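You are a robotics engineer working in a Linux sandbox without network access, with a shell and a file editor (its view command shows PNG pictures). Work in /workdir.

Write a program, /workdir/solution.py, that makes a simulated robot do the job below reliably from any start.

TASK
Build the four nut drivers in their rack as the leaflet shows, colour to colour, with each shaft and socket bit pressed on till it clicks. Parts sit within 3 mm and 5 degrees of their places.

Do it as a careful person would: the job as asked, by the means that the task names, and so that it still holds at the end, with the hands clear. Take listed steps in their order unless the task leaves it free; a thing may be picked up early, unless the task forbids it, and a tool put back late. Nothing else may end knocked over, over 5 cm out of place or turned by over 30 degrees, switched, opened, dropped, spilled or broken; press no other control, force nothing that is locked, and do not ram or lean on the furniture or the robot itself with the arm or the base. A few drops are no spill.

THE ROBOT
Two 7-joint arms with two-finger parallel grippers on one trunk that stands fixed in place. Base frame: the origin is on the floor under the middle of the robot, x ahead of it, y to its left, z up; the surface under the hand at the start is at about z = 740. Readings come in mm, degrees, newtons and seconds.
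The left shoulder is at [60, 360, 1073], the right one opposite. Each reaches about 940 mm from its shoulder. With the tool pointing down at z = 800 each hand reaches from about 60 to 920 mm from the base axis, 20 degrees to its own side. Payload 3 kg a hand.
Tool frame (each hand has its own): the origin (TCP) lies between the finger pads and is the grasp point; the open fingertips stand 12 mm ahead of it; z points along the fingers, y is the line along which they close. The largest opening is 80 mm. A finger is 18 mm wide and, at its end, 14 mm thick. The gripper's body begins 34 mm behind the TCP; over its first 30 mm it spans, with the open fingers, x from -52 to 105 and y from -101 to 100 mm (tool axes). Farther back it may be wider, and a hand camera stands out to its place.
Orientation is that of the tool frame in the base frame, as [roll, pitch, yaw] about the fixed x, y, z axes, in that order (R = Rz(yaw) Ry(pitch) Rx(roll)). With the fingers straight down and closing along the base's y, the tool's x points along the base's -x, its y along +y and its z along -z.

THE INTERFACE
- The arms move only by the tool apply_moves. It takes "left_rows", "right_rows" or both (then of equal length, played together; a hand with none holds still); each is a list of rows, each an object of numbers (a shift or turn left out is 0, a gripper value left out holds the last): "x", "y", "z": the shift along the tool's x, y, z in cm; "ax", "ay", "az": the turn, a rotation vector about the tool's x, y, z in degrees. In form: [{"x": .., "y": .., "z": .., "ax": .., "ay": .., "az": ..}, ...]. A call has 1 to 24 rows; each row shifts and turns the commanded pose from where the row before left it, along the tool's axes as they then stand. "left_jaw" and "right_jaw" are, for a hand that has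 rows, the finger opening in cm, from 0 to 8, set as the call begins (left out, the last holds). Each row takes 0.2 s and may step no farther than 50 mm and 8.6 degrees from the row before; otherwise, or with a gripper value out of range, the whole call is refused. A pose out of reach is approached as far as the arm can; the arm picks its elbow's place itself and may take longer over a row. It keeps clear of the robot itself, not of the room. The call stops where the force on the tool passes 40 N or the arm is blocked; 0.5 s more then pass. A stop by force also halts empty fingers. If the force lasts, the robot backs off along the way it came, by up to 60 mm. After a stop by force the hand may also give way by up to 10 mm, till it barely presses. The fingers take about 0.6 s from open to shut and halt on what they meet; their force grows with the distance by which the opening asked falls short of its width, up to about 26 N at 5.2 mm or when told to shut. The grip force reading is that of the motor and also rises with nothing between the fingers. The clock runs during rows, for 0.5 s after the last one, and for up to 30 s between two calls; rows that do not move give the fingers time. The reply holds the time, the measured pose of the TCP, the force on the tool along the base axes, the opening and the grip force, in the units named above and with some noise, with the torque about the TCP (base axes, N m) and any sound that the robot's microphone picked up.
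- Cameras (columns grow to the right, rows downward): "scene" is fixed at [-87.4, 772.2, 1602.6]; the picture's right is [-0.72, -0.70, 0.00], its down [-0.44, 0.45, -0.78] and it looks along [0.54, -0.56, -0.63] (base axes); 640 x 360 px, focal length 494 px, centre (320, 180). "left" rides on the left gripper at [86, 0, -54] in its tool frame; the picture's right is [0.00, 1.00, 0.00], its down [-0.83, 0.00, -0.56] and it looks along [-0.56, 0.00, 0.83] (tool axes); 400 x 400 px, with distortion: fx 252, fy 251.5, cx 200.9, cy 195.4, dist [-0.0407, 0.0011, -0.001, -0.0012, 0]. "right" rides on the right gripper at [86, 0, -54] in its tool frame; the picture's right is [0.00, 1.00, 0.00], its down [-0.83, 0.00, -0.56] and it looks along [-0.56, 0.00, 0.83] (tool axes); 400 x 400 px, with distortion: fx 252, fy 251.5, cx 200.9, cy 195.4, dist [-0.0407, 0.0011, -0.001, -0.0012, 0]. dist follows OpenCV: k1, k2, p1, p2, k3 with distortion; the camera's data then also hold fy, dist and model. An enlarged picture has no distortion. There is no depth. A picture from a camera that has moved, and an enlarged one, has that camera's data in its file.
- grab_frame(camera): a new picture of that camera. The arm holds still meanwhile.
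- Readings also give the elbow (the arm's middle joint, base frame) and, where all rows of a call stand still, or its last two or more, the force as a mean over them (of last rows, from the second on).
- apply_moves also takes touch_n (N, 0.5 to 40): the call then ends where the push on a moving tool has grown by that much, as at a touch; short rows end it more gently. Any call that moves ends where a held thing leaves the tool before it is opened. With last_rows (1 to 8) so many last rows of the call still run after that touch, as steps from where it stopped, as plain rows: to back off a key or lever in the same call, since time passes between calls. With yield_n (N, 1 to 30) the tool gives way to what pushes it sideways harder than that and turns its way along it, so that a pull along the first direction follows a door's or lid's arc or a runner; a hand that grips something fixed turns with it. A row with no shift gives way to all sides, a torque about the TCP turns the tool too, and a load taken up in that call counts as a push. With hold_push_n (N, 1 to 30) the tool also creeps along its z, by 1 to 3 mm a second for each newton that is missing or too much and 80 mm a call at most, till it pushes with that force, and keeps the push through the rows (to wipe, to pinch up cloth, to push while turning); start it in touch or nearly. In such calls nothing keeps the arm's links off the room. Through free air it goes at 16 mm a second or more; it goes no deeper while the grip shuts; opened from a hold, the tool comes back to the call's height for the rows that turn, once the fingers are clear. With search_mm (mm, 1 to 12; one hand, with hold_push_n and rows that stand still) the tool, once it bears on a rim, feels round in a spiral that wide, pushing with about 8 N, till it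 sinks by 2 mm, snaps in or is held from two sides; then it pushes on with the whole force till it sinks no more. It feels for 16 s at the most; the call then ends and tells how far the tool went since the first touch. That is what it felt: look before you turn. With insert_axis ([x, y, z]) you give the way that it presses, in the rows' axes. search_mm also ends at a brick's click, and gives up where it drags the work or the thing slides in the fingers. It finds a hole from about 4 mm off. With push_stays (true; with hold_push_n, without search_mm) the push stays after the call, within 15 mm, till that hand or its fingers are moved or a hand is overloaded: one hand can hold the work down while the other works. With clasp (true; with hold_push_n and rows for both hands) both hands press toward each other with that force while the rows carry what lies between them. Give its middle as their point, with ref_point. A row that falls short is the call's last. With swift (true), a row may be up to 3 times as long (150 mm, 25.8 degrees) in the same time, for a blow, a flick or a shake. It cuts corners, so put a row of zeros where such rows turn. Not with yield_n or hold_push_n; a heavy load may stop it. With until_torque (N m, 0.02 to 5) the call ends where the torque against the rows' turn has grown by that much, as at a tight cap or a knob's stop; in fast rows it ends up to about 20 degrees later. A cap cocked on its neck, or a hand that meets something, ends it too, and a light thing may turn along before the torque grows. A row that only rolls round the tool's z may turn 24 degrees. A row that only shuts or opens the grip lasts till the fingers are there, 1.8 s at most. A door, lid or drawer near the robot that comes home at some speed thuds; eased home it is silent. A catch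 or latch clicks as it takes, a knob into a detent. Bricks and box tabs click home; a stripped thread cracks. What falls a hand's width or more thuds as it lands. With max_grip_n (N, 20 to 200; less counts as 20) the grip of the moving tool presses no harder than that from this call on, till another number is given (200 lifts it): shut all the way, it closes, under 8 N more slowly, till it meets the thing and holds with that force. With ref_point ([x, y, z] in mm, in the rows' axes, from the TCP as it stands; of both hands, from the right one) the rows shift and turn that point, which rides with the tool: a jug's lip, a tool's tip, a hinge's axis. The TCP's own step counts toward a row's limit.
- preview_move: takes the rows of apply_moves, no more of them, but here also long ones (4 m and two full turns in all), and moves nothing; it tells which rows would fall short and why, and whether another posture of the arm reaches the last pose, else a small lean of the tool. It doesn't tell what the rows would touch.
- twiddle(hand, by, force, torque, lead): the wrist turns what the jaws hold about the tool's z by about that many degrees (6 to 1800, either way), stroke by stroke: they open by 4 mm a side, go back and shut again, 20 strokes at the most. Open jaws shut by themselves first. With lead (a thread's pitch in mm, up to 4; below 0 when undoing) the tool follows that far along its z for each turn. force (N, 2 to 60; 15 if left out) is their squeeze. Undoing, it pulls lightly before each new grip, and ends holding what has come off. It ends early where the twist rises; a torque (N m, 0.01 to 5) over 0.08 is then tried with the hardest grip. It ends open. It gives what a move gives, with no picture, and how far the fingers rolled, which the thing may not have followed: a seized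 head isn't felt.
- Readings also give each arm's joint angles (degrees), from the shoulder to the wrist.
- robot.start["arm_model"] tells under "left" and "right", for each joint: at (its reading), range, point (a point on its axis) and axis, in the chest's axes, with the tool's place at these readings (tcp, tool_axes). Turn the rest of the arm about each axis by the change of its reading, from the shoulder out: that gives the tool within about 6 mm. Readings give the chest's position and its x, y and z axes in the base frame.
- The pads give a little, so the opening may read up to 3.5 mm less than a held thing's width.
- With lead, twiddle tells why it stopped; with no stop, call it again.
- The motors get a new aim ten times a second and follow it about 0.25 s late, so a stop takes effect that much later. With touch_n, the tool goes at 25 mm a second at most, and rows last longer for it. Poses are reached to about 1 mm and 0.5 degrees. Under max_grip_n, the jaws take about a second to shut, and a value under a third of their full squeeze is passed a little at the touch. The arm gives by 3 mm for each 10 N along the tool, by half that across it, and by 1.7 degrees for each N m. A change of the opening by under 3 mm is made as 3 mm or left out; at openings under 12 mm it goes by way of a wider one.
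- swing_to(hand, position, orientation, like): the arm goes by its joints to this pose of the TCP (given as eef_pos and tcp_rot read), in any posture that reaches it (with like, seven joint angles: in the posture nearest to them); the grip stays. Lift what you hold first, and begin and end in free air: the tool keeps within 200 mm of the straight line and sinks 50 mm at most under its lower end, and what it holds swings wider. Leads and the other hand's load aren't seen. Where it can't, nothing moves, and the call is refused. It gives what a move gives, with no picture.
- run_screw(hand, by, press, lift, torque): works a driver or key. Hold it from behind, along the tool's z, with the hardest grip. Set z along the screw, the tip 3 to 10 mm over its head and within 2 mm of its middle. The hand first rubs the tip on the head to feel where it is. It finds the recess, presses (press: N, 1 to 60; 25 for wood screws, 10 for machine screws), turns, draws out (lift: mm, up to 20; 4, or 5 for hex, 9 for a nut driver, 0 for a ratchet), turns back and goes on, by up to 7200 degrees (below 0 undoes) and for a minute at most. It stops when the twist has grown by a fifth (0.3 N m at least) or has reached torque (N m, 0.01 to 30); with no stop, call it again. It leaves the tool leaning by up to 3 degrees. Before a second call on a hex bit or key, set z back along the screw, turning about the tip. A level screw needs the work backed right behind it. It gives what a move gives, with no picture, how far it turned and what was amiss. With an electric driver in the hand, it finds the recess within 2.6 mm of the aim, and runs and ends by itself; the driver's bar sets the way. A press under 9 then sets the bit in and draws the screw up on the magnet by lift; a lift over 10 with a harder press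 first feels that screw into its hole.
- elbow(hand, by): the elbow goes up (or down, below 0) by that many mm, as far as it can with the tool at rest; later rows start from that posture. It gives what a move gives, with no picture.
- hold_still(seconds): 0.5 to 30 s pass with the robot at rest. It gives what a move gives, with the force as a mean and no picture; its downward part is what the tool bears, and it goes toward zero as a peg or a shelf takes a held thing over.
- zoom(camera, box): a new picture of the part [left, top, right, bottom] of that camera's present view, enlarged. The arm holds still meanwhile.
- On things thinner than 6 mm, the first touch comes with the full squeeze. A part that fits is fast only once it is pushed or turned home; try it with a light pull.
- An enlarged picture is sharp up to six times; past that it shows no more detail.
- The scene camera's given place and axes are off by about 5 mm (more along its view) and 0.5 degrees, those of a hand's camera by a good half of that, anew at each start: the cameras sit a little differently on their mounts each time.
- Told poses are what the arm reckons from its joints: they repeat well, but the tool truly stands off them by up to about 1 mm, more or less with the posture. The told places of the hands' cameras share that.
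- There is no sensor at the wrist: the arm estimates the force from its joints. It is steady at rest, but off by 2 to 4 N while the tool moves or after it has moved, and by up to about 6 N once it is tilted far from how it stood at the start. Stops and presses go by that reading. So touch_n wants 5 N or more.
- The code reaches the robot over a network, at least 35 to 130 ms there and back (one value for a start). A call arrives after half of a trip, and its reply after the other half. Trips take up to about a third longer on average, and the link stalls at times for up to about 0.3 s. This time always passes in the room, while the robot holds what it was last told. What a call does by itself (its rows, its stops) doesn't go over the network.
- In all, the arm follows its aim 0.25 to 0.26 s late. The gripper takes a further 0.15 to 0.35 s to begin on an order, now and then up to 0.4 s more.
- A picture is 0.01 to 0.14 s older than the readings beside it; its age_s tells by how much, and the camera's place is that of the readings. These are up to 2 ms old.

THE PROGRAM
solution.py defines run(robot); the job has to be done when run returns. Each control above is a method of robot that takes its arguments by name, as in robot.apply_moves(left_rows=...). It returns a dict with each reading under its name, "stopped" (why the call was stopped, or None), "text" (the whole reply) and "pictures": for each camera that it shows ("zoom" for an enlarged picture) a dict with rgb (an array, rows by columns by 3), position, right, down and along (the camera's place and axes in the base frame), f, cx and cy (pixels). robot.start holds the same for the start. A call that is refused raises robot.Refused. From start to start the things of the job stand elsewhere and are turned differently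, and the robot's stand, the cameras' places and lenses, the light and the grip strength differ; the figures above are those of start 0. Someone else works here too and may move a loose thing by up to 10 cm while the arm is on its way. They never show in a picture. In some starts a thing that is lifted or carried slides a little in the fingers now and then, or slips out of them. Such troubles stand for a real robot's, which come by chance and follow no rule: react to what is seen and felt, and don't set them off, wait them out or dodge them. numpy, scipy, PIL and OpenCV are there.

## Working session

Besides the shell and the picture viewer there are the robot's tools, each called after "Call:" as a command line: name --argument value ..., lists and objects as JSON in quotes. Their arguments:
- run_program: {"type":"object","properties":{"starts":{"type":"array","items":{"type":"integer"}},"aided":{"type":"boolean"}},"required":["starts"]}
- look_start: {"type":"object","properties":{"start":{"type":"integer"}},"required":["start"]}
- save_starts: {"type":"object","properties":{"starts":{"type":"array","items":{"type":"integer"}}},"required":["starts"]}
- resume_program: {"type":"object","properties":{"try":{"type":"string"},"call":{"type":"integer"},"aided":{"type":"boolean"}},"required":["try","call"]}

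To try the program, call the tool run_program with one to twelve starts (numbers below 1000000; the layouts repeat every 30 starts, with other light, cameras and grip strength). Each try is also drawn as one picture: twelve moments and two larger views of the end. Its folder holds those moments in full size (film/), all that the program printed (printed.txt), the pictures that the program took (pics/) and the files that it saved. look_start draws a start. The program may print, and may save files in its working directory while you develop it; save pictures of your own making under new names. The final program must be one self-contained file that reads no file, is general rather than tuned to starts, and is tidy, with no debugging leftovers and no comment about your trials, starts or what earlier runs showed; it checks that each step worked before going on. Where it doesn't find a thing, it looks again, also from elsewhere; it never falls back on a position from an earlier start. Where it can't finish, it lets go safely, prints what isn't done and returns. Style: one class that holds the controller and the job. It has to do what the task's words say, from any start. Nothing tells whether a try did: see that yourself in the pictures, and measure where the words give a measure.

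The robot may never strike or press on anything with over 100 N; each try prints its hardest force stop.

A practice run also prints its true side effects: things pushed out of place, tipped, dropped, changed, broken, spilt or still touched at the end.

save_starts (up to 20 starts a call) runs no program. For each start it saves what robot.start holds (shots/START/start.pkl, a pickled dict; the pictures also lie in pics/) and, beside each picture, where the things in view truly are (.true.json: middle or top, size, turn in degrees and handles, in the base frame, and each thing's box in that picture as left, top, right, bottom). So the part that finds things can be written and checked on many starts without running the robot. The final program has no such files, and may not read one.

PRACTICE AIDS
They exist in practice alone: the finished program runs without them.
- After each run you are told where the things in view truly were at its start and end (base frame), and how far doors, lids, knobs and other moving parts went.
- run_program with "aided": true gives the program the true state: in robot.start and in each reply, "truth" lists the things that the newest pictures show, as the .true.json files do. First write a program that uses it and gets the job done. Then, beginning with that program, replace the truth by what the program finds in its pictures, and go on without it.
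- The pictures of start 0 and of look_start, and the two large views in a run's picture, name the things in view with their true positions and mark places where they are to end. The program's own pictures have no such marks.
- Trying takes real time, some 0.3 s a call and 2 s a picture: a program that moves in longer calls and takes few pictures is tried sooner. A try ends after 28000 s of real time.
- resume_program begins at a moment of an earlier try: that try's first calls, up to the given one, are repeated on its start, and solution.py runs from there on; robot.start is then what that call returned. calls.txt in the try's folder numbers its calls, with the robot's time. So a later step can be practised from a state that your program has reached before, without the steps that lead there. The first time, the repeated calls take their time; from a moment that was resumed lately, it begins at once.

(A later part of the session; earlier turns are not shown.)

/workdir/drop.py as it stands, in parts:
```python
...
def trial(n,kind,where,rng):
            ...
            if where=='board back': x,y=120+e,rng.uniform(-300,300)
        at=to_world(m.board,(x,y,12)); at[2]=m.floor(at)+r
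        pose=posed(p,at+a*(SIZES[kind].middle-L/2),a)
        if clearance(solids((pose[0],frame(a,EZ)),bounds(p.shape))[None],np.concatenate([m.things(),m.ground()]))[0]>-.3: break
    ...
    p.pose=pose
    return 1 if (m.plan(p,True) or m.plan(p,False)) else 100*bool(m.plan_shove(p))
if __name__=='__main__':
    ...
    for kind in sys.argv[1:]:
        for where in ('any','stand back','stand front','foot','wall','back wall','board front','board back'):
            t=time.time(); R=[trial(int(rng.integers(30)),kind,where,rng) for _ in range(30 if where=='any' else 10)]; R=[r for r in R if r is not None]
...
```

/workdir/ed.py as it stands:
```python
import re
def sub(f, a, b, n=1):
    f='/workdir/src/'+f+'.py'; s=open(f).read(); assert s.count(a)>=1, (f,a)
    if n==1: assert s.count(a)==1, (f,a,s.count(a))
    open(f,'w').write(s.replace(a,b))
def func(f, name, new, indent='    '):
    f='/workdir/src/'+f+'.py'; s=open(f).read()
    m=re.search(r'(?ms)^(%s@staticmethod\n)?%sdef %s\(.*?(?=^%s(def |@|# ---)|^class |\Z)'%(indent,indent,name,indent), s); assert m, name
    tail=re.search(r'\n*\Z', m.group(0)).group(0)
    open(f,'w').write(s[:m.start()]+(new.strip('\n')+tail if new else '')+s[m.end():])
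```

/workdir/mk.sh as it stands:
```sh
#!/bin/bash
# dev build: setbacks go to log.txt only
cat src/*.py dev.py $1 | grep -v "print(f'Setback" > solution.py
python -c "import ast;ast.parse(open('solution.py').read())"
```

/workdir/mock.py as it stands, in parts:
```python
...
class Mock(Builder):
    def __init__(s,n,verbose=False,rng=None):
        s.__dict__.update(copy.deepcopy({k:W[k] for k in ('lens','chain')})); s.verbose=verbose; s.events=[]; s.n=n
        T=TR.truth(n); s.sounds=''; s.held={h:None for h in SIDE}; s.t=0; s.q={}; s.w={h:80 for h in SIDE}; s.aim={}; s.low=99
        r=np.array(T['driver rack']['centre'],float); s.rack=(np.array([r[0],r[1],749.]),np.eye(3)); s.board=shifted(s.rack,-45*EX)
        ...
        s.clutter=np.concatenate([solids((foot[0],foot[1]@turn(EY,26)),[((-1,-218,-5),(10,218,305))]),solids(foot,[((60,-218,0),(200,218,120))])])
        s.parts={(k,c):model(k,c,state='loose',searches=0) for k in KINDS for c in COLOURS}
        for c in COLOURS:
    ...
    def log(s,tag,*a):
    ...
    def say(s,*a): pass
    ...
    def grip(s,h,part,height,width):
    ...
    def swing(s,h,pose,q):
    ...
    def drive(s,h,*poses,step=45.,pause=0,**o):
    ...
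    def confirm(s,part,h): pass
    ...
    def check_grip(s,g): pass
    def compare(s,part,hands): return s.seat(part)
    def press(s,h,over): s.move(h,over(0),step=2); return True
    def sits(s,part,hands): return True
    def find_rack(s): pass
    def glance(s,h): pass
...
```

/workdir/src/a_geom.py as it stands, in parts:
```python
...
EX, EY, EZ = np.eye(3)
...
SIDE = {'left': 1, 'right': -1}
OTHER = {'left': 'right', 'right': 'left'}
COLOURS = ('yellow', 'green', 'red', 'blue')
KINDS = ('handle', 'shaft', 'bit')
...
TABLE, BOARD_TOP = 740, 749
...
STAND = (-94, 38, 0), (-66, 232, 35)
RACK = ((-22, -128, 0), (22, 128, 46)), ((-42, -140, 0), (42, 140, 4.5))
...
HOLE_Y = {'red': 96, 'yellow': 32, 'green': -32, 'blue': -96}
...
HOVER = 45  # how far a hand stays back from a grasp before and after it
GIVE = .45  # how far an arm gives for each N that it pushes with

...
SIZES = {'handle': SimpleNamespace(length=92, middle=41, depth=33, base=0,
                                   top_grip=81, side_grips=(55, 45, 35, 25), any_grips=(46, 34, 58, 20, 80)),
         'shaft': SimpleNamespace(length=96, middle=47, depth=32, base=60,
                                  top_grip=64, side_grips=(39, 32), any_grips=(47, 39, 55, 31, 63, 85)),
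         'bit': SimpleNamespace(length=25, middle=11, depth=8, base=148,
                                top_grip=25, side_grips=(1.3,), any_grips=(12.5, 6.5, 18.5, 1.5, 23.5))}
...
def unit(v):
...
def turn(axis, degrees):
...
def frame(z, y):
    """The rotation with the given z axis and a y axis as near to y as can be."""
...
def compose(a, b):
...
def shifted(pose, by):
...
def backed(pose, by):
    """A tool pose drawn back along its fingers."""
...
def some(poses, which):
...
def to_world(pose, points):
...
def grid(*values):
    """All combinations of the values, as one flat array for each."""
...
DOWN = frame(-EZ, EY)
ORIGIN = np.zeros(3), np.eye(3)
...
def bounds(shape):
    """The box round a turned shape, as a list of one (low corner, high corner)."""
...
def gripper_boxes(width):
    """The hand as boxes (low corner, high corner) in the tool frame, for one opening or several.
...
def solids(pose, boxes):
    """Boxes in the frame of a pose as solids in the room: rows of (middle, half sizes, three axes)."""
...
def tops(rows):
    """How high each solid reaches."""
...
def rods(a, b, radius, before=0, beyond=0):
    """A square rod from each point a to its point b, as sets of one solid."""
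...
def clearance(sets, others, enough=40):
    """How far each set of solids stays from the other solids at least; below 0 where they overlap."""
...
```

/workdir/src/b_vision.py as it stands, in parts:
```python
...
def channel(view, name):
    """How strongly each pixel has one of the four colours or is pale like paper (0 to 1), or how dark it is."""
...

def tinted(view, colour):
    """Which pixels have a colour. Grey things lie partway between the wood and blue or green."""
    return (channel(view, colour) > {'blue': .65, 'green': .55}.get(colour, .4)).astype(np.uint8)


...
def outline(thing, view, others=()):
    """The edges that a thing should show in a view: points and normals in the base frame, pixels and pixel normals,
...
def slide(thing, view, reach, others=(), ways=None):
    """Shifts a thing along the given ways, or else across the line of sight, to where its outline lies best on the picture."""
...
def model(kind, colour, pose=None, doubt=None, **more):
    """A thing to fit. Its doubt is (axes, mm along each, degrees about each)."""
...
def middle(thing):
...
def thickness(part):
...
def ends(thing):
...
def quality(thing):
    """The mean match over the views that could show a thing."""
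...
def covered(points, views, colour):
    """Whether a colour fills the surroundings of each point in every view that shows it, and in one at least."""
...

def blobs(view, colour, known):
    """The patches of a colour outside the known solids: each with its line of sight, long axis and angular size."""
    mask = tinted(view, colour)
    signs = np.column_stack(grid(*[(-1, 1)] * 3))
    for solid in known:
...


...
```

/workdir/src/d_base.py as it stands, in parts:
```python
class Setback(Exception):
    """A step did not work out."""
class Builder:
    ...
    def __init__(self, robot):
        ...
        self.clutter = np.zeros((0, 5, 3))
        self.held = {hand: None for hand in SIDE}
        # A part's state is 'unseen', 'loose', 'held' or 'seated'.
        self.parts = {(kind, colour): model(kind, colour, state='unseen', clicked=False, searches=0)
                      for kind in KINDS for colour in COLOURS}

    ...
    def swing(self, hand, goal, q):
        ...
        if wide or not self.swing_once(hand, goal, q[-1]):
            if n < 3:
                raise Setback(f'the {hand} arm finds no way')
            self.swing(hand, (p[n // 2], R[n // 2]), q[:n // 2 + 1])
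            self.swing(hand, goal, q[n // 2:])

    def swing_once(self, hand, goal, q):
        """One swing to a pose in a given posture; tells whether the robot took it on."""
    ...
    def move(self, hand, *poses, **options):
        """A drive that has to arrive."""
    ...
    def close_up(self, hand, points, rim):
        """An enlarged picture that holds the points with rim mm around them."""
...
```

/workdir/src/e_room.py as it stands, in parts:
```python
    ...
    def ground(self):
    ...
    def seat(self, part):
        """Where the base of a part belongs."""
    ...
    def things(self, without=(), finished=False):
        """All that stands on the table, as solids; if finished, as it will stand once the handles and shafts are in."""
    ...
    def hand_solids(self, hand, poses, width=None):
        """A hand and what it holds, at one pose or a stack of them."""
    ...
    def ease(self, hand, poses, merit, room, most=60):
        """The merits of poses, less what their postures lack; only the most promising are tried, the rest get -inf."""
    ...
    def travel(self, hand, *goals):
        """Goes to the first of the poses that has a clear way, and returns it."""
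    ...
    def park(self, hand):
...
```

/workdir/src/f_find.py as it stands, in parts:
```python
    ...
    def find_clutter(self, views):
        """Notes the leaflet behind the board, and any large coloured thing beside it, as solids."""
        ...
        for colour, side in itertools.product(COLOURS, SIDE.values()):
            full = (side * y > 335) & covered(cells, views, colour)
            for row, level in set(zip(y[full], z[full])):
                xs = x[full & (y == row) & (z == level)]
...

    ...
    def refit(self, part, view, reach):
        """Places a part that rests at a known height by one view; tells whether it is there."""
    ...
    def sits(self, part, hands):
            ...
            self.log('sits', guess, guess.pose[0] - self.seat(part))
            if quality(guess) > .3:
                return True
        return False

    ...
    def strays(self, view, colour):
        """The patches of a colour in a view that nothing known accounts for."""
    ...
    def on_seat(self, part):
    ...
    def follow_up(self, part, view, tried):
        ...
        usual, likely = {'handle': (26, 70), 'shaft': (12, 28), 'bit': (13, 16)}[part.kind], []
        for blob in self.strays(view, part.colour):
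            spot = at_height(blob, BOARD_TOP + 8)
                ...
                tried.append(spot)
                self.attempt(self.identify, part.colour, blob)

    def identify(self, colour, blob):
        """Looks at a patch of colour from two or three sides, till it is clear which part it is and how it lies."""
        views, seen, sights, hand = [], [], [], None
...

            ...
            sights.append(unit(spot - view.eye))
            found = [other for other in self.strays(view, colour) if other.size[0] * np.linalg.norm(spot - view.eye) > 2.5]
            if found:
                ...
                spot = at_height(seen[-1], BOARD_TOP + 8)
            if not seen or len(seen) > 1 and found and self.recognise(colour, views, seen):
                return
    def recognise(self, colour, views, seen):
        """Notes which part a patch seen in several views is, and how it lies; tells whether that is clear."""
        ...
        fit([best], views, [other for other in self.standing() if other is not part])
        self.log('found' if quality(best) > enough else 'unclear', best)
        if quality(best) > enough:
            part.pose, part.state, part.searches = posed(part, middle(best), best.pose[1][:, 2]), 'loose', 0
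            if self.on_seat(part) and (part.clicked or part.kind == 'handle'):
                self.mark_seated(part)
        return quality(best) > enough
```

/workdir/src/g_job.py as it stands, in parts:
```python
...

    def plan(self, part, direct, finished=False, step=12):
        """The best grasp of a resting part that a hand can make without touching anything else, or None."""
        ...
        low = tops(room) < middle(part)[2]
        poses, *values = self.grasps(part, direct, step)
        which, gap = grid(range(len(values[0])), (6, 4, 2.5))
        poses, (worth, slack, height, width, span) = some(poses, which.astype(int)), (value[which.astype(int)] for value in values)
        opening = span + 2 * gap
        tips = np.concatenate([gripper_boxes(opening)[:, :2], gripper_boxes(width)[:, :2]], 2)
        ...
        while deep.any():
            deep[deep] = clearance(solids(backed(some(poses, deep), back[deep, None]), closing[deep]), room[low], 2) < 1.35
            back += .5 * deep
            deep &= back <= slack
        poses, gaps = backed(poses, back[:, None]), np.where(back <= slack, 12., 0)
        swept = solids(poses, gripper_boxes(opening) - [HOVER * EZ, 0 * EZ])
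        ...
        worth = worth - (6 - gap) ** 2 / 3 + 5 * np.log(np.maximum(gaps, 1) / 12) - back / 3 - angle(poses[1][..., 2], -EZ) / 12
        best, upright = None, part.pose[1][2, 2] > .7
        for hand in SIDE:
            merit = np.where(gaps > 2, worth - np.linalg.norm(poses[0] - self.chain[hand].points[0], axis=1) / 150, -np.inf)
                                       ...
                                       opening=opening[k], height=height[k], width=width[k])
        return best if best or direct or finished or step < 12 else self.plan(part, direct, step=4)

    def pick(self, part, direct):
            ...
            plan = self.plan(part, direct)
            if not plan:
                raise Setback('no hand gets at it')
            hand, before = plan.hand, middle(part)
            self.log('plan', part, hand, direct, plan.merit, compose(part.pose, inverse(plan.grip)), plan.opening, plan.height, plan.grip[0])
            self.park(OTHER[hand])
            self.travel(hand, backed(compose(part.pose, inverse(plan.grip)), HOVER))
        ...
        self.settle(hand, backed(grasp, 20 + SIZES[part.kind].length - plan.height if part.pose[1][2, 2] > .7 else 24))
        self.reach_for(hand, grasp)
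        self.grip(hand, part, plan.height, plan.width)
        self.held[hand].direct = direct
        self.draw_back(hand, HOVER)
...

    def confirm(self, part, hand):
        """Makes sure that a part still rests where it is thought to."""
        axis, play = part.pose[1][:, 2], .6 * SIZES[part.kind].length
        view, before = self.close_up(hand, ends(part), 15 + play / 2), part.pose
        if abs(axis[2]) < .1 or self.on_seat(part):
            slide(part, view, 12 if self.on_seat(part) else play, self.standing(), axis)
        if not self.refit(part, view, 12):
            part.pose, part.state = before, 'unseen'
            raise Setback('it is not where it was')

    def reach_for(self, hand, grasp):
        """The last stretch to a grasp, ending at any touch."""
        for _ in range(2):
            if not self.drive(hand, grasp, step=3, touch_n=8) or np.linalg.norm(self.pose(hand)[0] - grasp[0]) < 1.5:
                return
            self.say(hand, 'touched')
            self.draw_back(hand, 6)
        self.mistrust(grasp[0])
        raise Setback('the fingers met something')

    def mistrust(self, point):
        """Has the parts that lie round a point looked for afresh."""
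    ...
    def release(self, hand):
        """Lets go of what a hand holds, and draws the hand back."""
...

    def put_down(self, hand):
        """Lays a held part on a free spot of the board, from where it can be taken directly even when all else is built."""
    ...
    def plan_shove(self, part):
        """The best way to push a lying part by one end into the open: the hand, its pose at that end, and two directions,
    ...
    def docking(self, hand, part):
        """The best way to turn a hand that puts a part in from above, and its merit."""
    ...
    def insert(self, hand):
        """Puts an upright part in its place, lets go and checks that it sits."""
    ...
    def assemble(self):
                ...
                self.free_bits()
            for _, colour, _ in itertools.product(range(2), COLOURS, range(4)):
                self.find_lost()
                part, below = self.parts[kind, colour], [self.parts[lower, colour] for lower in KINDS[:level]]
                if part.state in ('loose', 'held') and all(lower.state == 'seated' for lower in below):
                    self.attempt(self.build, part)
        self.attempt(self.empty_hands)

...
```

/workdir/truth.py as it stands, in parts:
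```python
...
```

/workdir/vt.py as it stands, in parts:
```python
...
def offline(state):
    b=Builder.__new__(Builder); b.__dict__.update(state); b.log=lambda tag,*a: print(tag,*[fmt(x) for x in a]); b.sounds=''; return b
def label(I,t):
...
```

```bash
cd /workdir; python sm.py 28.74 0 2000 'plan:|SETBACK|put down|DROP|found' | cut -c1-200 | head -70
```

```text
#36 v17 t61 found: <yellow bit [339.5 -128.0 755.8] ax [-0.9 0.1 -0.] m [np.float64(0.8), np.float64(0.8)]> TRUE [338.0, -126.0, 756.0] tilt 90 err [0.0 -1.8 -0.1]
#40 v19 t66 found: <green bit [497.5 -140.5 756.6] ax [1. -0.0 -0.] m [np.float64(0.9), np.float64(0.7)]> TRUE [499.0, -140.0, 757.0] tilt 90 err [-0. -0.6 -0.3]
#44 v21 t73 found: <red bit [295.5 269. 746.1] ax [-0.9 0.2 -0.] m [np.float64(0.9), np.float64(0.8)]> TRUE [293.0, 269.0, 746.0] tilt 90 err [1.0 0.3 0.1]
#48 v23 t86 found: <blue bit [349.3 -213.5 758.1] ax [0.0 1. -0.] m [np.float64(0.9), np.float64(0.9)]> TRUE [350.0, -210.0, 758.0] tilt 90 err [-0.6 -2.0 0.1]
#48 v23 t86 plan: <yellow handle loose [475.6 240.8 761.8] ax [1. 0. 0.0] m [np.float64(0.8)]> left True -5.4 ([489.6 240.8 763.9] [180. 0.3 -179.9]) 38.0 55.0 [55. -0. 2.] TRUE [480.0, 240.0, 762.0] 
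#78 v26 t146 DROP: <yellow handle held [518.8 146.4 894.4] ax [0.0 -0.0 1.] m [np.float64(0.6), np.float64(0.8)]> right ([506.2 101.5 918.7] [-179.9 0.9 -71.2]) TRUE [507.0, 100.0, 884.0] tilt 1 err [
#80 v26 t149 SETBACK: build it slipped out of the fingers
#95 v30 t180 found: <yellow handle [333.7 16.4 761.9] ax [0.8 -0.5 -0.] m [np.float64(0.5), np.float64(0.6)]> TRUE [337.0, 13.0, 762.0] tilt 89 err [1.0 0.9 -0.0]
#95 v30 t180 plan: <yellow handle loose [333.7 16.4 761.9] ax [0.8 -0.5 -0.] m [np.float64(0.6), np.float64(0.8)]> right False -10.0 ([367.7 -3.6 764.4] [180. -12. 149.5]) 38.0 80.0 [78.2 0. 19.1] TRU
#109 v32 t201 put down: ([432.1 19.7 764.0] [180. -11.9 179.8]) 8.0
#115 v33 t209 SETBACK: build no hand gets at it
#115 v33 t209 plan: <yellow handle loose [392.5 20.1 761.8] ax [1. -0.0 -0.0] m [np.float64(0.8)]> left False -7.6 ([431.5 19.6 763.5] [180. -0.3 179.2]) 38.0 80.0 [80. 0. 2.] TRUE [397.0, 20.0, 762.0
#129 v35 t228 put down: ([432.1 19.7 763.9] [180. -0.2 179.8]) 9.9
#135 v36 t235 SETBACK: build no hand gets at it
#135 v36 t235 plan: <yellow handle loose [392.2 19.9 761.9] ax [1. 0.0 -0.] m [np.float64(0.8)]> left False -7.5 ([431.2 20.3 763.7] [180. -0.2 -179.4]) 38.0 80.0 [80. 0. 2.] TRUE [396.0, 20.0, 762.0]
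#147 v37 t249 DROP: <yellow handle held [392.4 19.8 761.8] ax [1. 0.0 -0.0] m [np.float64(0.8)]> left ([431.9 19.6 824.9] [-179.7 0.1 179.8]) TRUE [397.0, 20.0, 822.0] tilt 90 err [0.4 -0.1 -60.1]
#149 v37 t252 SETBACK: build it slipped out of the fingers
#158 v40 t264 found: <yellow handle [390.9 19.9 762.] ax [1. -0.0 0.] m [np.float64(0.7), np.float64(0.8)]> TRUE [396.0, 20.0, 762.0] tilt 90 err [-0.0 -0.1 -0.]
#158 v40 t264 plan: <green handle loose [473.8 -181.7 761.8] ax [1. -0. 0.0] m [np.float64(0.8)]> right True -7.2 ([467.8 -181.7 763.7] [180. 0.8 179.9]) 38.0 35.0 [35. -0. 2.] TRUE [480.0, -180.0, 76
#203 v47 t333 plan: <red handle loose [473.9 -246.2 761.8] ax [1. -0. 0.0] m [np.float64(0.7)]> right True 1.6 ([487.9 -246.3 764.1] [180. 0.9 179.9]) 38.0 55.0 [55. -0. 2.] TRUE [480.0, -245.0, 762.0
#250 v54 t404 plan: <blue handle loose [476.0 305.4 761.8] ax [1. -0. 0.0] m [np.float64(0.8)]> left True 1.4 ([489.9 305.4 764.0] [180. 0.9 179.9]) 38.0 55.0 [55. -0. 2.] TRUE [480.0, 305.0, 762.0] t
#267 v55 t428 DROP: <blue handle held [475.8 304.8 761.5] ax [1. -0. -0.] m [np.float64(0.8)]> left ([481.6 314.7 839.3] [-146.8 -7.6 144.8]) TRUE [473.0, 319.0, 839.0] tilt 98 err [7.8 -14.1 -77.4]
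#269 v55 t430 SETBACK: build it slipped out of the fingers
#276 v58 t438 found: <blue handle [453.2 299.4 762.] ax [0.8 -0.6 -0.] m [np.float64(0.6), np.float64(0.7)]> TRUE [458.0, 297.0, 764.0] tilt 93 err [-0.7 -0.5 -2.0]
#276 v58 t438 plan: <blue handle loose [453.2 299.4 762.] ax [0.8 -0.6 -0.] m [np.float64(0.8)]> left True -2.2 ([465.1 292.0 768.3] [-170. -0. 143.4]) 38.0 55.0 [55. 0. 6.5] TRUE [458.0, 297.0, 764.0
#327 v65 t514 plan: <yellow handle loose [390.9 19.9 762.] ax [1. -0.0 0.] m [np.float64(0.8)]> left False -8.8 ([407.9 19.8 764.] [180. 0. 164.7]) 43.7 58.0 [56.0 -15.0 2.] TRUE [396.0, 20.0, 762.0] 
#343 v66 t536 DROP: <yellow handle held [390.7 19.9 761.8] ax [1. -0.0 -0.] m [np.float64(0.8)]> left ([395.6 -202.4 827.1] [-179.6 -0.2 176.3]) TRUE [386.0, -201.0, 825.0] tilt 90 err [9.7 220.9 -63.
#345 v66 t538 SETBACK: build it slipped out of the fingers
#355 v69 t553 found: <yellow handle [369.5 -201.2 771.3] ax [0.9 -0.1 -0.2] m [np.float64(0.7), np.float64(0.7)]> TRUE [376.0, -201.0, 771.0] tilt 103 err [-1.6 -0.7 -0.7]
#355 v69 t553 plan: <yellow handle loose [369.5 -201.2 771.3] ax [0.9 -0.1 -0.2] m [np.float64(0.8)]> left True -0.5 ([383.5 -202.6 770.1] [180. -12.9 174.3]) 38.0 55.0 [55. 0. 2.] TRUE [376.0, -201.0
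#386 v72 t604 DROP: <yellow handle held [519.4 -264.2 870.5] ax [0.0 -0.5 0.8] m [np.float64(0.7), np.float64(0.9)]> right ([514.6 -218.5 928.8] [154.2 -0.9 -169.1]) TRUE [511.0, -203.0, 897.0] tilt 2
#388 v72 t606 SETBACK: build it slipped out of the fingers
#395 v75 t620 found: <yellow handle [406.8 -275.2 762.] ax [0.0 -1. 0.] m [np.float64(0.7), np.float64(0.8)]> TRUE [409.0, -278.0, 762.0] tilt 90 err [-1.7 -2.2 -0.]
#395 v75 t620 plan: <yellow handle loose [406.8 -275.2 762.] ax [0.0 -1. 0.] m [np.float64(0.7), np.float64(0.9)]> left True 0.0 ([407.8 -289.1 764.] [-180. 0. 93.9]) 38.0 55.0 [55. 0. 2.] TRUE [409.0
#426 v78 t663 SETBACK: build the left hand has no clear way
#451 v82 t695 plan: <yellow shaft loose [370.1 89.9 799.] ax [0. -0. 1.] m []> right True 1.9 ([370.1 89.9 816.] [180. 0. 60.]) 23.8 64 [0. 0. 64.] TRUE [370.0, 90.0, 800.0] tilt 0 err [0.1 -0.0 0.]
#483 v87 t750 plan: <green shaft loose [370.6 239.9 799.] ax [0. -0. 1.] m []> right True 1.1 ([370.6 239.9 816.] [180. 0. 60.]) 23.8 64 [0. 0. 64.] TRUE [370.0, 240.0, 800.0] tilt 0 err [0.6 -0.0 0.]
#516 v92 t800 plan: <red shaft loose [370.4 189.9 799.] ax [0. -0. 1.] m []> right True 1.4 ([370.4 189.9 816.] [180. 0. 60.]) 23.8 64 [0. 0. 64.] TRUE [370.0, 190.0, 800.0] tilt 0 err [0.4 -0.0 0.]
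#548 v97 t848 plan: <blue shaft loose [370.3 139.9 799.] ax [0. -0. 1.] m []> right True 1.7 ([370.3 139.9 816.] [180. 0. 180.]) 23.8 64 [0. 0. 64.] TRUE [370.0, 140.0, 800.0] tilt 0 err [0.3 -0.0 0.]
#561 v98 t868 DROP: <blue shaft held [370.9 139.8 798.9] ax [-0. 0. 1.] m [np.float64(0.9)]> right ([449.4 7.9 1004.3] [-178.7 -0.1 -151.5]) TRUE [449.0, 7.0, 988.0] tilt 1 err [-78.0 132.8 -188.0]
#563 v98 t871 SETBACK: build it slipped out of the fingers
#573 v101 t888 found: <blue shaft [426.7 -37.2 754.9] ax [-0.4 -0.9 0.] m [np.float64(0.9), np.float64(0.9)]> TRUE [427.0, -38.0, 755.0] tilt 90 err [-0.6 -0.1 -0.1]
#573 v101 t888 plan: <blue shaft loose [426.7 -37.2 754.9] ax [-0.4 -0.9 0.] m [np.float64(0.9)]> right False -15.0 ([411.3 -71.9 762.4] [-180. -0. -143.9]) 36.0 85.0 [-73.6 42.5 7.5] TRUE [427.0, -38
#587 v103 t912 put down: ([434.6 -100.2 762.1] [180. 0.3 -0.2]) 7.2
#593 v104 t920 plan: <blue shaft loose [392.2 -101.9 754.8] ax [1. 0. 0.0] m [np.float64(0.9)]> left True -8.5 ([384.1 -102.0 762.7] [180. 0.3 -179.8]) 23.8 39.0 [39. -0. 8.] TRUE [395.0, -101.0, 755.
#644 v111 t1009 plan: <yellow bit loose [339.5 -128.0 755.8] ax [-0.9 0.1 -0.] m []> left True -0.4 ([349.1 -129.1 762.3] [180. -0. -6.5]) 25.7 1.3 [1.3 0. 6.5] TRUE [338.0, -126.0, 756.0] tilt 90 err
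#700 v118 t1102 plan: <green bit loose [497.5 -140.5 756.6] ax [1. -0.0 -0.] m []> right False -8.6 ([499. -140.6 762.6] [180. 0. -93.5]) 37.0 12.5 [-0. 12.5 6.] TRUE [499.0, -140.0, 757.0] tilt 90 er
#713 v119 t1124 DROP: <green bit held [495.6 -139.6 756.6] ax [1. -0.0 -0.] m [np.float64(0.9)]> right ([395.5 -43.6 938.8] [-179.8 0. -91.3]) TRUE [396.0, -44.0, 933.0] tilt 90 err [101.1 -95.6 -176.
#715 v119 t1126 SETBACK: build it slipped out of the fingers
#724 v122 t1139 found: <green bit [393.4 -45.0 756.6] ax [1. -0.0 -0.] m [np.float64(0.9), np.float64(0.9)]> TRUE [396.0, -44.0, 757.0] tilt 90 err [-1.0 -1.0 -0.3]
#724 v122 t1139 plan: <green bit loose [393.4 -45.0 756.6] ax [1. -0.0 -0.] m [np.float64(0.9)]> right True 0.3 ([383.7 -44.7 762.6] [180. -0. 178.4]) 27.3 1.3 [1.3 0. 6.] TRUE [396.0, -44.0, 757.0] t
#774 v129 t1215 plan: <red bit loose [295.5 269. 746.1] ax [-0.9 0.2 -0.] m []> right True -2.5 ([304.9 266.5 753.6] [180. -0. -14.7]) 24.2 1.3 [1.3 0. 7.5] TRUE [293.0, 269.0, 746.0] tilt 90 err [1.0
#829 v136 t1289 plan: <blue bit loose [349.3 -213.5 758.1] ax [0.0 1. -0.] m []> left True -3.8 ([347.4 -223.1 765.9] [-170. -0. -92.8]) 30.2 1.3 [1.3 0. 8.] TRUE [337.0, -209.0, 758.0] tilt 90 err [1
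#835 v137 t1302 plan: <blue bit loose [337.3 -210.8 758.1] ax [0.0 1. -0.0] m [np.float64(0.9)]> left True -2.8 ([335.8 -220.4 764.1] [-170. -0.5 -92.4]) 30.2 1.3 [1.3 0. 6.] TRUE [337.0, -209.0, 758.
```

```bash
cd /workdir; cat > /tmp/e.py <<'EOF'
from ed import *
sub('f_find', """            full = (side * y > 335) & covered(cells, views, colour)
""", """            full = (side * y > 335) & covered(cells, views, colour).reshape(-1, 3).cumprod(1, dtype=bool).ravel()
""")
func('g_job','grasps','''    @staticmethod
    def grasps(part, direct, pitches):
        """Ways to grip a resting part, as arrays: the tool's pose, the way that it may stay back from there and how far,
        the merit, the height gripped, the width there, and the width that the fingers have to straddle.

        A direct grip leads on to the part's place: it is at the top, or leaves the top free for the other hand."""
        size, axis, thick = SIZES[part.kind], part.pose[1][:, 2], thickness(part)
        if abs(axis[2]) > .7:
            heading, pitch, aside = grid(range(0, 360, 15), *([[0], [0]] if direct else [pitches, (0, -5, 5)]))
            square, lower = frame(-np.sign(axis[2]) * axis, EY) @ turn(EZ, heading), 5 * (abs(pitch) > 40)
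            height = size.top_grip - lower if axis[2] > 0 else size.length - size.top_grip - 3 + lower
            merit, slack, width, span = 0, 0, thick, thick
        else:
            down, heights = unit(axis * axis[2] - EZ), size.side_grips if direct else size.any_grips
            skews = [0] if direct else [0, -15, 15, -30, 30] + [90, 75, 105] * (part.kind == 'bit')
            roll, pitch, skew, flip, height = grid(range(-20, 21, 10), (0, -10, -20) if direct else pitches, skews,
                                                   [0] if direct else [0, 180], heights)
            square = frame(down, np.cross(axis, down)) @ turn(EX, roll) @ turn(EZ, skew + flip)
            cosine, sine = abs(turn(EZ, skew)[:, 0, :2].T)
            off, endwise = height - heights[0], sine > .9
            merit = -abs(roll) / 8 - 12 * sine * cosine - sine - abs(off) * (8 + 40 * sine * cosine) / size.length
            slack = 8.9 if direct else abs(turn(EY, pitch)[:, 2]) @ (9, 0, 12) - 3.1
            # A bit may also be gripped from end to end, and then a little beside its axis.
            aside, height, width = off / 2 * endwise, height - off * endwise, np.where(endwise, size.length, thick)
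            span = np.where(endwise, size.length * sine + thick * cosine, (thick + 18 * sine) / (cosine + 1e-6))
        R, values = square @ turn(EY, pitch), (slack, merit - abs(pitch) / 8 - abs(aside) / 3, height, width, span)
        poses = to_world(part.pose, np.outer(height, EZ)) + aside[:, None] * square[..., 0], R
        return poses, -(R if direct else square)[..., 2], *np.broadcast_arrays(*values)
''')
sub('g_job', "def plan(self, part, direct, finished=False, step=12):", "def plan(self, part, direct, finished=False, pitches=USUAL_PITCHES):")
sub('g_job', "self.grasps(part, direct, step)", "self.grasps(part, direct, pitches)")
sub('g_job', """        which, gap = grid(range(len(values[0])), (6, 4, 2.5))
        poses, (worth, slack, height, width, span) = some(poses, which.astype(int)), (value[which.astype(int)] for value in values)
""", """        which, gap = np.arange(len(poses[0])).repeat(3), np.tile((6, 4, 2.5), len(poses[0]))
        poses, (up, slack, worth, height, width, span) = some(poses, which), (value[which] for value in values)
""")
sub('g_job', "clearance(solids(backed(some(poses, deep), back[deep, None]), closing[deep]), room[low], 2) < 1.35", "clearance(solids(some(shifted(poses, back[:, None] * up), deep), closing[deep]), room[low], 2) < 1.35")
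sub('g_job', "poses, gaps = backed(poses, back[:, None]), np.where(back <= slack, 12., 0)", "poses, gaps = shifted(poses, back[:, None] * up), np.where(back <= slack, 12., 0)")
sub('g_job', """        best, upright = None, part.pose[1][2, 2] > .7
""", """        for p, R in self.misgrips:
            worth -= 8 * (np.linalg.norm(poses[0] - p, axis=1) < 6) * (abs(poses[1][..., 1] @ R[:, 1]) > .98)
        best, upright = None, part.pose[1][2, 2] > .7
""")
sub('g_job', "return best if best or direct or finished or step < 12 else self.plan(part, direct, step=4)", "return best if best or direct or finished or pitches is ALL_PITCHES else self.plan(part, False, False, ALL_PITCHES)")
sub('a_geom', """GIVE = .45""", """USUAL_PITCHES = range(-36, 37, 12)  # how far the fingers may lean in their own plane to grip a part
ALL_PITCHES = sorted({*range(-36, 37, 4), *range(-84, 85, 12)})
GIVE = .45""")
sub('d_base', """        self.held = {hand: None for hand in SIDE}
""", """        self.held = {hand: None for hand in SIDE}
        self.misgrips = []  # tool poses at which a grasp has failed
""")
sub('g_job', """        self.reach_for(hand, grasp)
        self.grip(hand, part, plan.height, plan.width)
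""", """        self.misgrips.append(grasp)
        self.reach_for(hand, grasp)
        self.grip(hand, part, plan.height, plan.width)
        self.misgrips.pop()
""")
func('g_job','confirm','''    def confirm(self, part, hand):
        """Makes sure that a part still rests where it is thought to, as far as a hand can see that.

        A part that a search has found again on the very spot where it was missed is taken to be there."""
        axis, play = part.pose[1][:, 2], 12 if self.on_seat(part) else .6 * SIZES[part.kind].length
        view, before, fits = self.close_up(hand, ends(part), 15 + .3 * SIZES[part.kind].length), part.pose, {}
        if len(outline(part, view, self.standing())[0]) < 12:
            return
        for reach in [0] + [play] * bool(abs(axis[2]) < .1 or self.on_seat(part)):
            if reach:
                slide(part, view, reach, self.standing(), axis)
            if self.refit(part, view, 12):
                fits[quality(part) + .03 * bool(reach)] = part.pose
            part.pose = before
        if fits:
            part.pose = fits[max(fits)]
        elif np.linalg.norm(middle(part) - part.missed_at) > 4:
            part.state, part.missed_at = 'unseen', middle(part)
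            raise Setback('it is not where it was')
''')
sub('d_base', "model(kind, colour, state='unseen', clicked=False, searches=0)", "model(kind, colour, state='unseen', clicked=False, searches=0, missed_at=ORIGIN[0])")
sub('f_find', "            if quality(guess) > .3:\n", "            if quality(guess) > .5 and np.linalg.norm(guess.pose[0] - self.seat(part)) < 7.5:\n")
sub('g_job', """        if not plan:
            raise Setback('no hand gets at it')
        hand, touch, along, push = plan""", """        if not plan:
            part.state = 'unseen'
            self.mistrust(before)
            raise Setback('no hand gets at it')
        hand, touch, along, push = plan""")
# lenient tint
sub('b_vision', '''def tinted(view, colour):
    """Which pixels have a colour. Grey things lie partway between the wood and blue or green."""
    return (channel(view, colour) > {'blue': .65, 'green': .55}.get(colour, .4)).astype(np.uint8)''', '''def tinted(view, colour, faint=False):
    """Which pixels have a colour, clearly or even faintly. Grey things lie partway between the wood and blue or green."""
    return (channel(view, colour) > {'blue': .65, 'green': .55}.get(colour, .4) * (1 - .35 * faint)).astype(np.uint8)''')
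sub('b_vision', "def blobs(view, colour, known):", "def blobs(view, mask, known):")
sub('b_vision', '''    """The patches of a colour outside the known solids: each with its line of sight, long axis and angular size."""
    mask = tinted(view, colour)
''', '''    """The patches of a mask outside the known solids: each with its line of sight, long axis and angular size."""
''')
func('f_find','strays','''    def strays(self, view, part):
        """The patches of a part's colour in a view that nothing known accounts for; in a second search, faint ones too."""
        grown, y = np.array([-3, 3])[:, None], HOLE_Y[part.colour]
        known = [solids(other.pose, bounds(other.shape) + grown) for other in self.standing() if other.colour == part.colour]
        patches = solids(self.rack, [((-39, y - 20, 2), (-20, y + 20, 4)), ((-22, y - 20, 3), (-20, y + 20, 27))])
        return blobs(view, tinted(view, part.colour, part.searches == 2), np.concatenate(known + [patches, self.clutter]))
''')
sub('f_find', "for blob in self.strays(view, part.colour):", "for blob in self.strays(view, part):")
sub('f_find', "self.attempt(self.identify, part.colour, blob)", "self.attempt(self.identify, part, blob)")
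sub('f_find', "def identify(self, colour, blob):", "def identify(self, part, blob):")
sub('f_find', '"""Looks at a patch of colour from two or three sides, till it is clear which part it is and how it lies."""', '"""Looks at a patch of a missing part\'s colour from two or three sides, till it is clear what it is and how it lies."""')
sub('f_find', "self.strays(view, colour) if", "self.strays(view, part) if")
sub('f_find', "self.recognise(colour, views, seen):", "self.recognise(part.colour, views, seen):")
sub('d_base', """            if n < 3:
                raise Setback(f'the {hand} arm finds no way')
            self.swing(hand, (p[n // 2], R[n // 2]), q[:n // 2 + 1])
            self.swing(hand, goal, q[n // 2:])
""", """            if n < 3:
                self.move(hand, goal)
            else:
                self.swing(hand, (p[n // 2], R[n // 2]), q[:n // 2 + 1])
                self.swing(hand, goal, q[n // 2:])
""")
func('f_find','floor','''    def fixtures(self):
        return np.concatenate([self.ground(), solids(self.board, [STAND]), solids(self.rack, RACK)])

    def floor(self, point):
        """The height of what a thing at a point would rest on."""
        fixed = self.fixtures()
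        over = (abs(np.einsum('nij,nj->ni', fixed[:, 2:4], point - fixed[:, 0])) < fixed[:, 1, :2]).all(1)
        return tops(fixed)[over & (tops(fixed) < point[2])].max(initial=TABLE)
''')
sub('f_find', """        self.log('found' if quality(best) > enough else 'unclear', best)
        if quality(best) > enough:
""", """        self.log('found' if quality(best) > enough else 'unclear', best)
        if abs(axis[2]) < .9 and clearance(rods(*ends(best), 1)[None], self.fixtures())[0] < -2:
            return False
        if quality(best) > enough:
""")
sub('g_job', """            for _, colour, _ in itertools.product(range(2), COLOURS, range(4)):
                self.find_lost()
                part, below = self.parts[kind, colour], [self.parts[lower, colour] for lower in KINDS[:level]]
                if part.state in ('loose', 'held') and all(lower.state == 'seated' for lower in below):
                    self.attempt(self.build, part)
""", """            for tries, colour in itertools.product((7, 3), COLOURS):
                part, below = self.parts[kind, colour], [self.parts[lower, colour] for lower in KINDS[:level]]
                for _ in range(tries):
                    self.find_lost()
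                    if part.state in ('loose', 'held') and all(lower.state == 'seated' for lower in below):
                        self.attempt(self.build, part)
""")
func('g_job','put_down','''    def resting_places(self, hand):
        """The best poses for setting a held part down on the board, such that it can then be taken directly."""
        hold = self.held[hand]
        part, size, axis = hold.part, SIZES[hold.part.kind], hold.grip[1][:, 2]
        x, y, heading = grid(range(-100, -19, 16), range(-290, 291, 20), (0, 30, -30, 90, -90))
        spots, spin = to_world(self.board, np.column_stack([x, y, 0 * x])), self.board[1] @ turn(EZ, heading)
        standing = abs(axis[2]) > .7
        R = spin @ (DOWN @ frame(np.sign(axis[2]) * axis, EY).T if standing else frame(EX, -EZ) @ frame(axis, EZ).T)
        rise = (size.length if standing else thickness(part)) / 2
        poses = spots + rise * EZ - R @ to_world(hold.grip, size.length / 2 * EZ), R
        aside = spin[..., 0] * (size.length / 2 - size.side_grips[0])
        again = spots + (2 * rise * EZ if standing else 15 * EZ - aside), spin @ DOWN
        gaps = np.minimum(clearance(self.hand_solids(hand, poses, 50), self.things(), 20),
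                          clearance(solids(again, gripper_boxes(40)), self.things([part], True), 20))
        merit = np.where(gaps > 4, gaps / 2 - abs(heading) / 30 - np.hypot(x + 50, y) / 60, -np.inf)
        room = np.concatenate([self.ground(), self.things()])
        fetch = [self.ease(h, again, merit, room, 200) + self.docking(h if standing and axis[2] < 0 else OTHER[h], part)[1] for h in SIDE]
        merit, places = self.ease(hand, poses, np.max(fetch + [merit - 100], 0), self.room(hand), 300), []
        while len(places) < 10 and np.isfinite(merit).any():
            k = merit.argmax()
            merit[(np.hypot(x - x[k], y - y[k]) < 45) & (heading == heading[k])] = -np.inf
            part.pose = compose(some(poses, k), hold.grip)
            places.append((not self.plan(part, True, part.kind == 'bit'), len(places), k))
        return [some(poses, k) for *_, k in sorted(places)]

    def put_down(self, hand):
        """Sets a held part down on a free spot of the board; if the fingers stand out below it, they touch first."""
        hold = self.held[hand]
        part = hold.part
        self.park(OTHER[hand])
        pose = self.travel(hand, *[shifted(place, 30 * EZ) for place in self.resting_places(hand)])
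        level = compose(pose, hold.grip)[0][2] - 30
        self.check_grip(hand)
        pose = shifted(pose, EZ * (level - compose(pose, hold.grip)[0][2]))
        pose = shifted(pose, -EZ * min(0, clearance(solids(pose, gripper_boxes(self.width(hand)))[None], self.ground())[0]))
        self.log('put down', pose)
        if self.drive(hand, shifted(pose, 5 * EZ), step=4, touch_n=10):
            self.mistrust(pose[0])
        self.drive(hand, shifted(pose, -2 * EZ), step=1, touch_n=6)
        self.say(hand, 'down')
        base, R = compose((self.pose(hand)[0], pose[1]), hold.grip)
        part.pose, part.state = (np.array([*base[:2], level]), R), 'loose'
        self.release(hand)
        self.confirm(part, hand)
''')
EOF
PYTHONPATH=. python /tmp/e.py
sed -i "s/def press(s,h,over):/def press(s,h,over,highest):/; s/s.sounds=''; s.held=/s.sounds=''; s.misgrips=[]; s.held=/; s/state='loose',searches=0)/state='loose',searches=0,missed_at=np.zeros(3),clicked=True)/; s/    def find_rack(s): pass/    def find_rack(s): pass\n    def review(s): pass/" mock.py
sed -i "s/b.sounds=''; return b/b.sounds=''; b.misgrips=[]; return b/" vt.py
python - <<'EOF'
import re
s=open('/workdir/drop.py').read()
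s=s.replace("        at=to_world(m.board,(x,y,12)); at[2]=m.floor(at)+r\n","""            if where.startswith('top'): x,y=45+rng.uniform(-20,20),rng.uniform(-125,125); a=turn(EZ,rng.uniform(0,360))@EX
        at=to_world(m.board,(x,y,60 if where.startswith('top') else 12)); at[2]=m.floor(at)+r
        if where=='top standing': at[2]+=L/2-r; a=EZ*rng.choice([1,-1])
""")
s=s.replace("for where in ('any',","for where in ('top','top standing','any',")
s=s.replace("100*bool(m.plan_shove(p))","100*bool(abs(a[2])<.5 and m.plan_shove(p))")
open('/workdir/drop.py','w').write(s)
EOF
export OMP_NUM_THREADS=1; (timeout 550 python drop.py bit > /tmp/d1.txt 2>&1 &) ; timeout 550 python mock.py 0 1 2 3 4 5 6 7 8 18; cat /tmp/d1.txt
```

```text
All four nut drivers are built in their rack.
0 t 529 cpu 26 [] ['hard gb -9']
All four nut drivers are built in their rack.
1 t 650 cpu 54 [] ['relay yb -13', 'relay gb -14', 'relay rb -11', 'relay bb -11']
All four nut drivers are built in their rack.
2 t 686 cpu 54 [] ['relay yb -13', 'relay gb -12', 'relay rb -13', 'relay bb -12']
All four nut drivers are built in their rack.
3 t 582 cpu 40 [] ['relay bb -11']
All four nut drivers are built in their rack.
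4 t 641 cpu 55 [] ['relay rb -10', 'relay bb -16']
All four nut drivers are built in their rack.
5 t 568 cpu 43 [] ['relay yb -9']
All four nut drivers are built in their rack.
6 t 631 cpu 54 [] ['relay rb -8', 'relay gb -16', 'relay bb -6']
All four nut drivers are built in their rack.
7 t 578 cpu 57 [] ['relay bb -10']
All four nut drivers are built in their rack.
8 t 608 cpu 44 [] ['hard yb -10', 'relay gb -8', 'relay rb -13']
All four nut drivers are built in their rack.
18 t 602 cpu 37 [] ['relay yb -11', 'relay gb -10']
bit top 5/10 shove 0 14s
bit top standing 2/10 shove 0 2s
bit any 28/30 shove 0 22s
bit stand back 10/10 shove 0 7s
bit stand front 10/10 shove 0 9s
bit foot 10/10 shove 0 9s
bit wall 4/10 shove 4 26s
bit back wall 4/10 shove 4 26s
bit board front 10/10 shove 0 7s
bit board back 5/10 shove 1 17s
```

```bash
cd /workdir; export OMP_NUM_THREADS=1; cat > /tmp/t.py <<'EOF'
import sys; sys.path.insert(0,'/workdir')
from vt import *
ims=[]
for run in ('28.78','28.77','28.80','28.76'):
    vs=[]
    n=0
    while True:
        v=V(run,n); n+=1
        if v.f<300: vs.append(v)
        if n>22: break
    W=V(run,22).world; b=offline(W)
    vs=[v for v in vs if v.n<=20][:5]
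    for v in vs: v.channels={}
    b.find_clutter(vs); print(run,len(b.clutter),[v.n for v in vs])
    for v in vs[:4]: ims.append(label(wire(bgr(v),v,b.clutter[2:]),'%s %d'%(run,v.n)))
    if run=='28.78':
        b=offline(V(run,24).world); b.find_clutter(vs)
        for (k,c),p in b.parts.items():
            if k=='bit' and p.pose is not None:
                pl=b.plan(p,True) or b.plan(p,False); print(c,middle(p),pl and (pl.merit,pl.height,pl.opening,pl.hand))
tile(ims,4)
EOF
python /tmp/t.py
```

```text
leaflet ([671.93   3.03 740.  ] [0. 0. 8.]) 1.44
28.78 29 [0, 1, 6, 12, 14]
leaflet ([671.93   3.03 740.  ] [0. 0. 8.]) 1.44
yellow [ 523.29 -356.31  746.85] (np.float64(-11.137016340375743), np.float64(12.5), np.float64(39.69396657513124), 'right')
green [462.2  -76.46 756.65] (np.float64(-9.129587837384946), np.float64(12.5), np.float64(32.662789632340555), 'right')
red [ 654.42 -394.61  746.1 ] (np.float64(-17.79440267682057), np.float64(23.5), np.float64(24.199987800012202), 'right')
blue [ 428.67 -323.44  758.1 ] (np.float64(-4.108484282399042), np.float64(1.3), np.float64(30.1999818000182), 'right')
leaflet ([772.79 -60.7  740.  ] [ 0.   0.  -3.5]) 2.76
28.77 26 [0, 1, 6, 12, 14]
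leaflet ([673.66 -30.98 740.  ] [0. 0. 5.]) 2.46
28.80 21 [0, 1, 6, 12, 14]
leaflet ([798.03 148.1  740.  ] [ 0.   0.  -9.5]) 1.94
28.76 23 [0, 1, 6, 12, 14]
```

View /tmp/m.png

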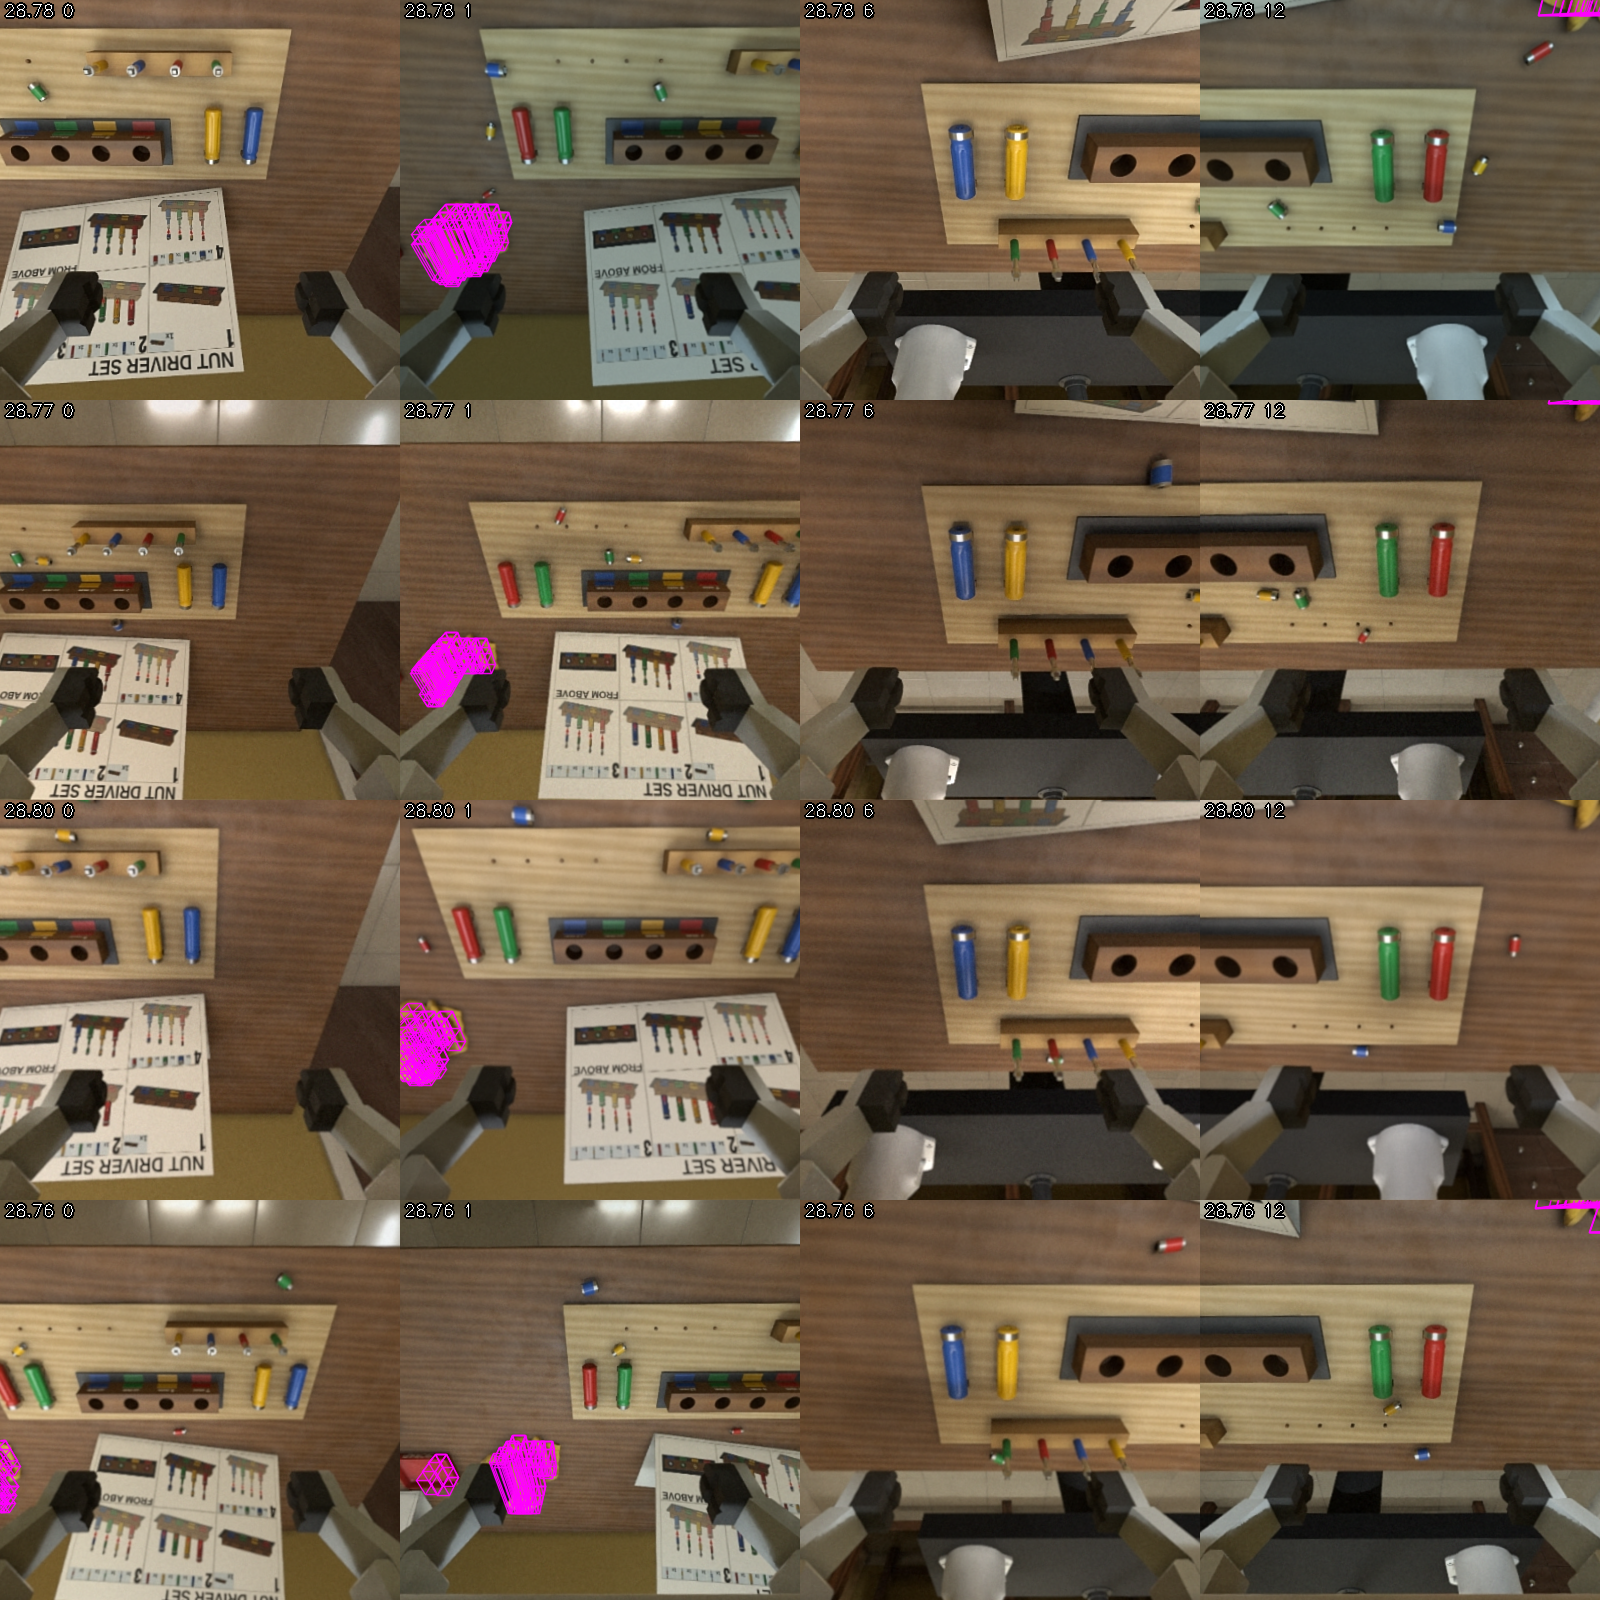

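```bash
cd /workdir; ./mk.sh x6.py; cp -r src old/src_029
```

```text
(no output)
```

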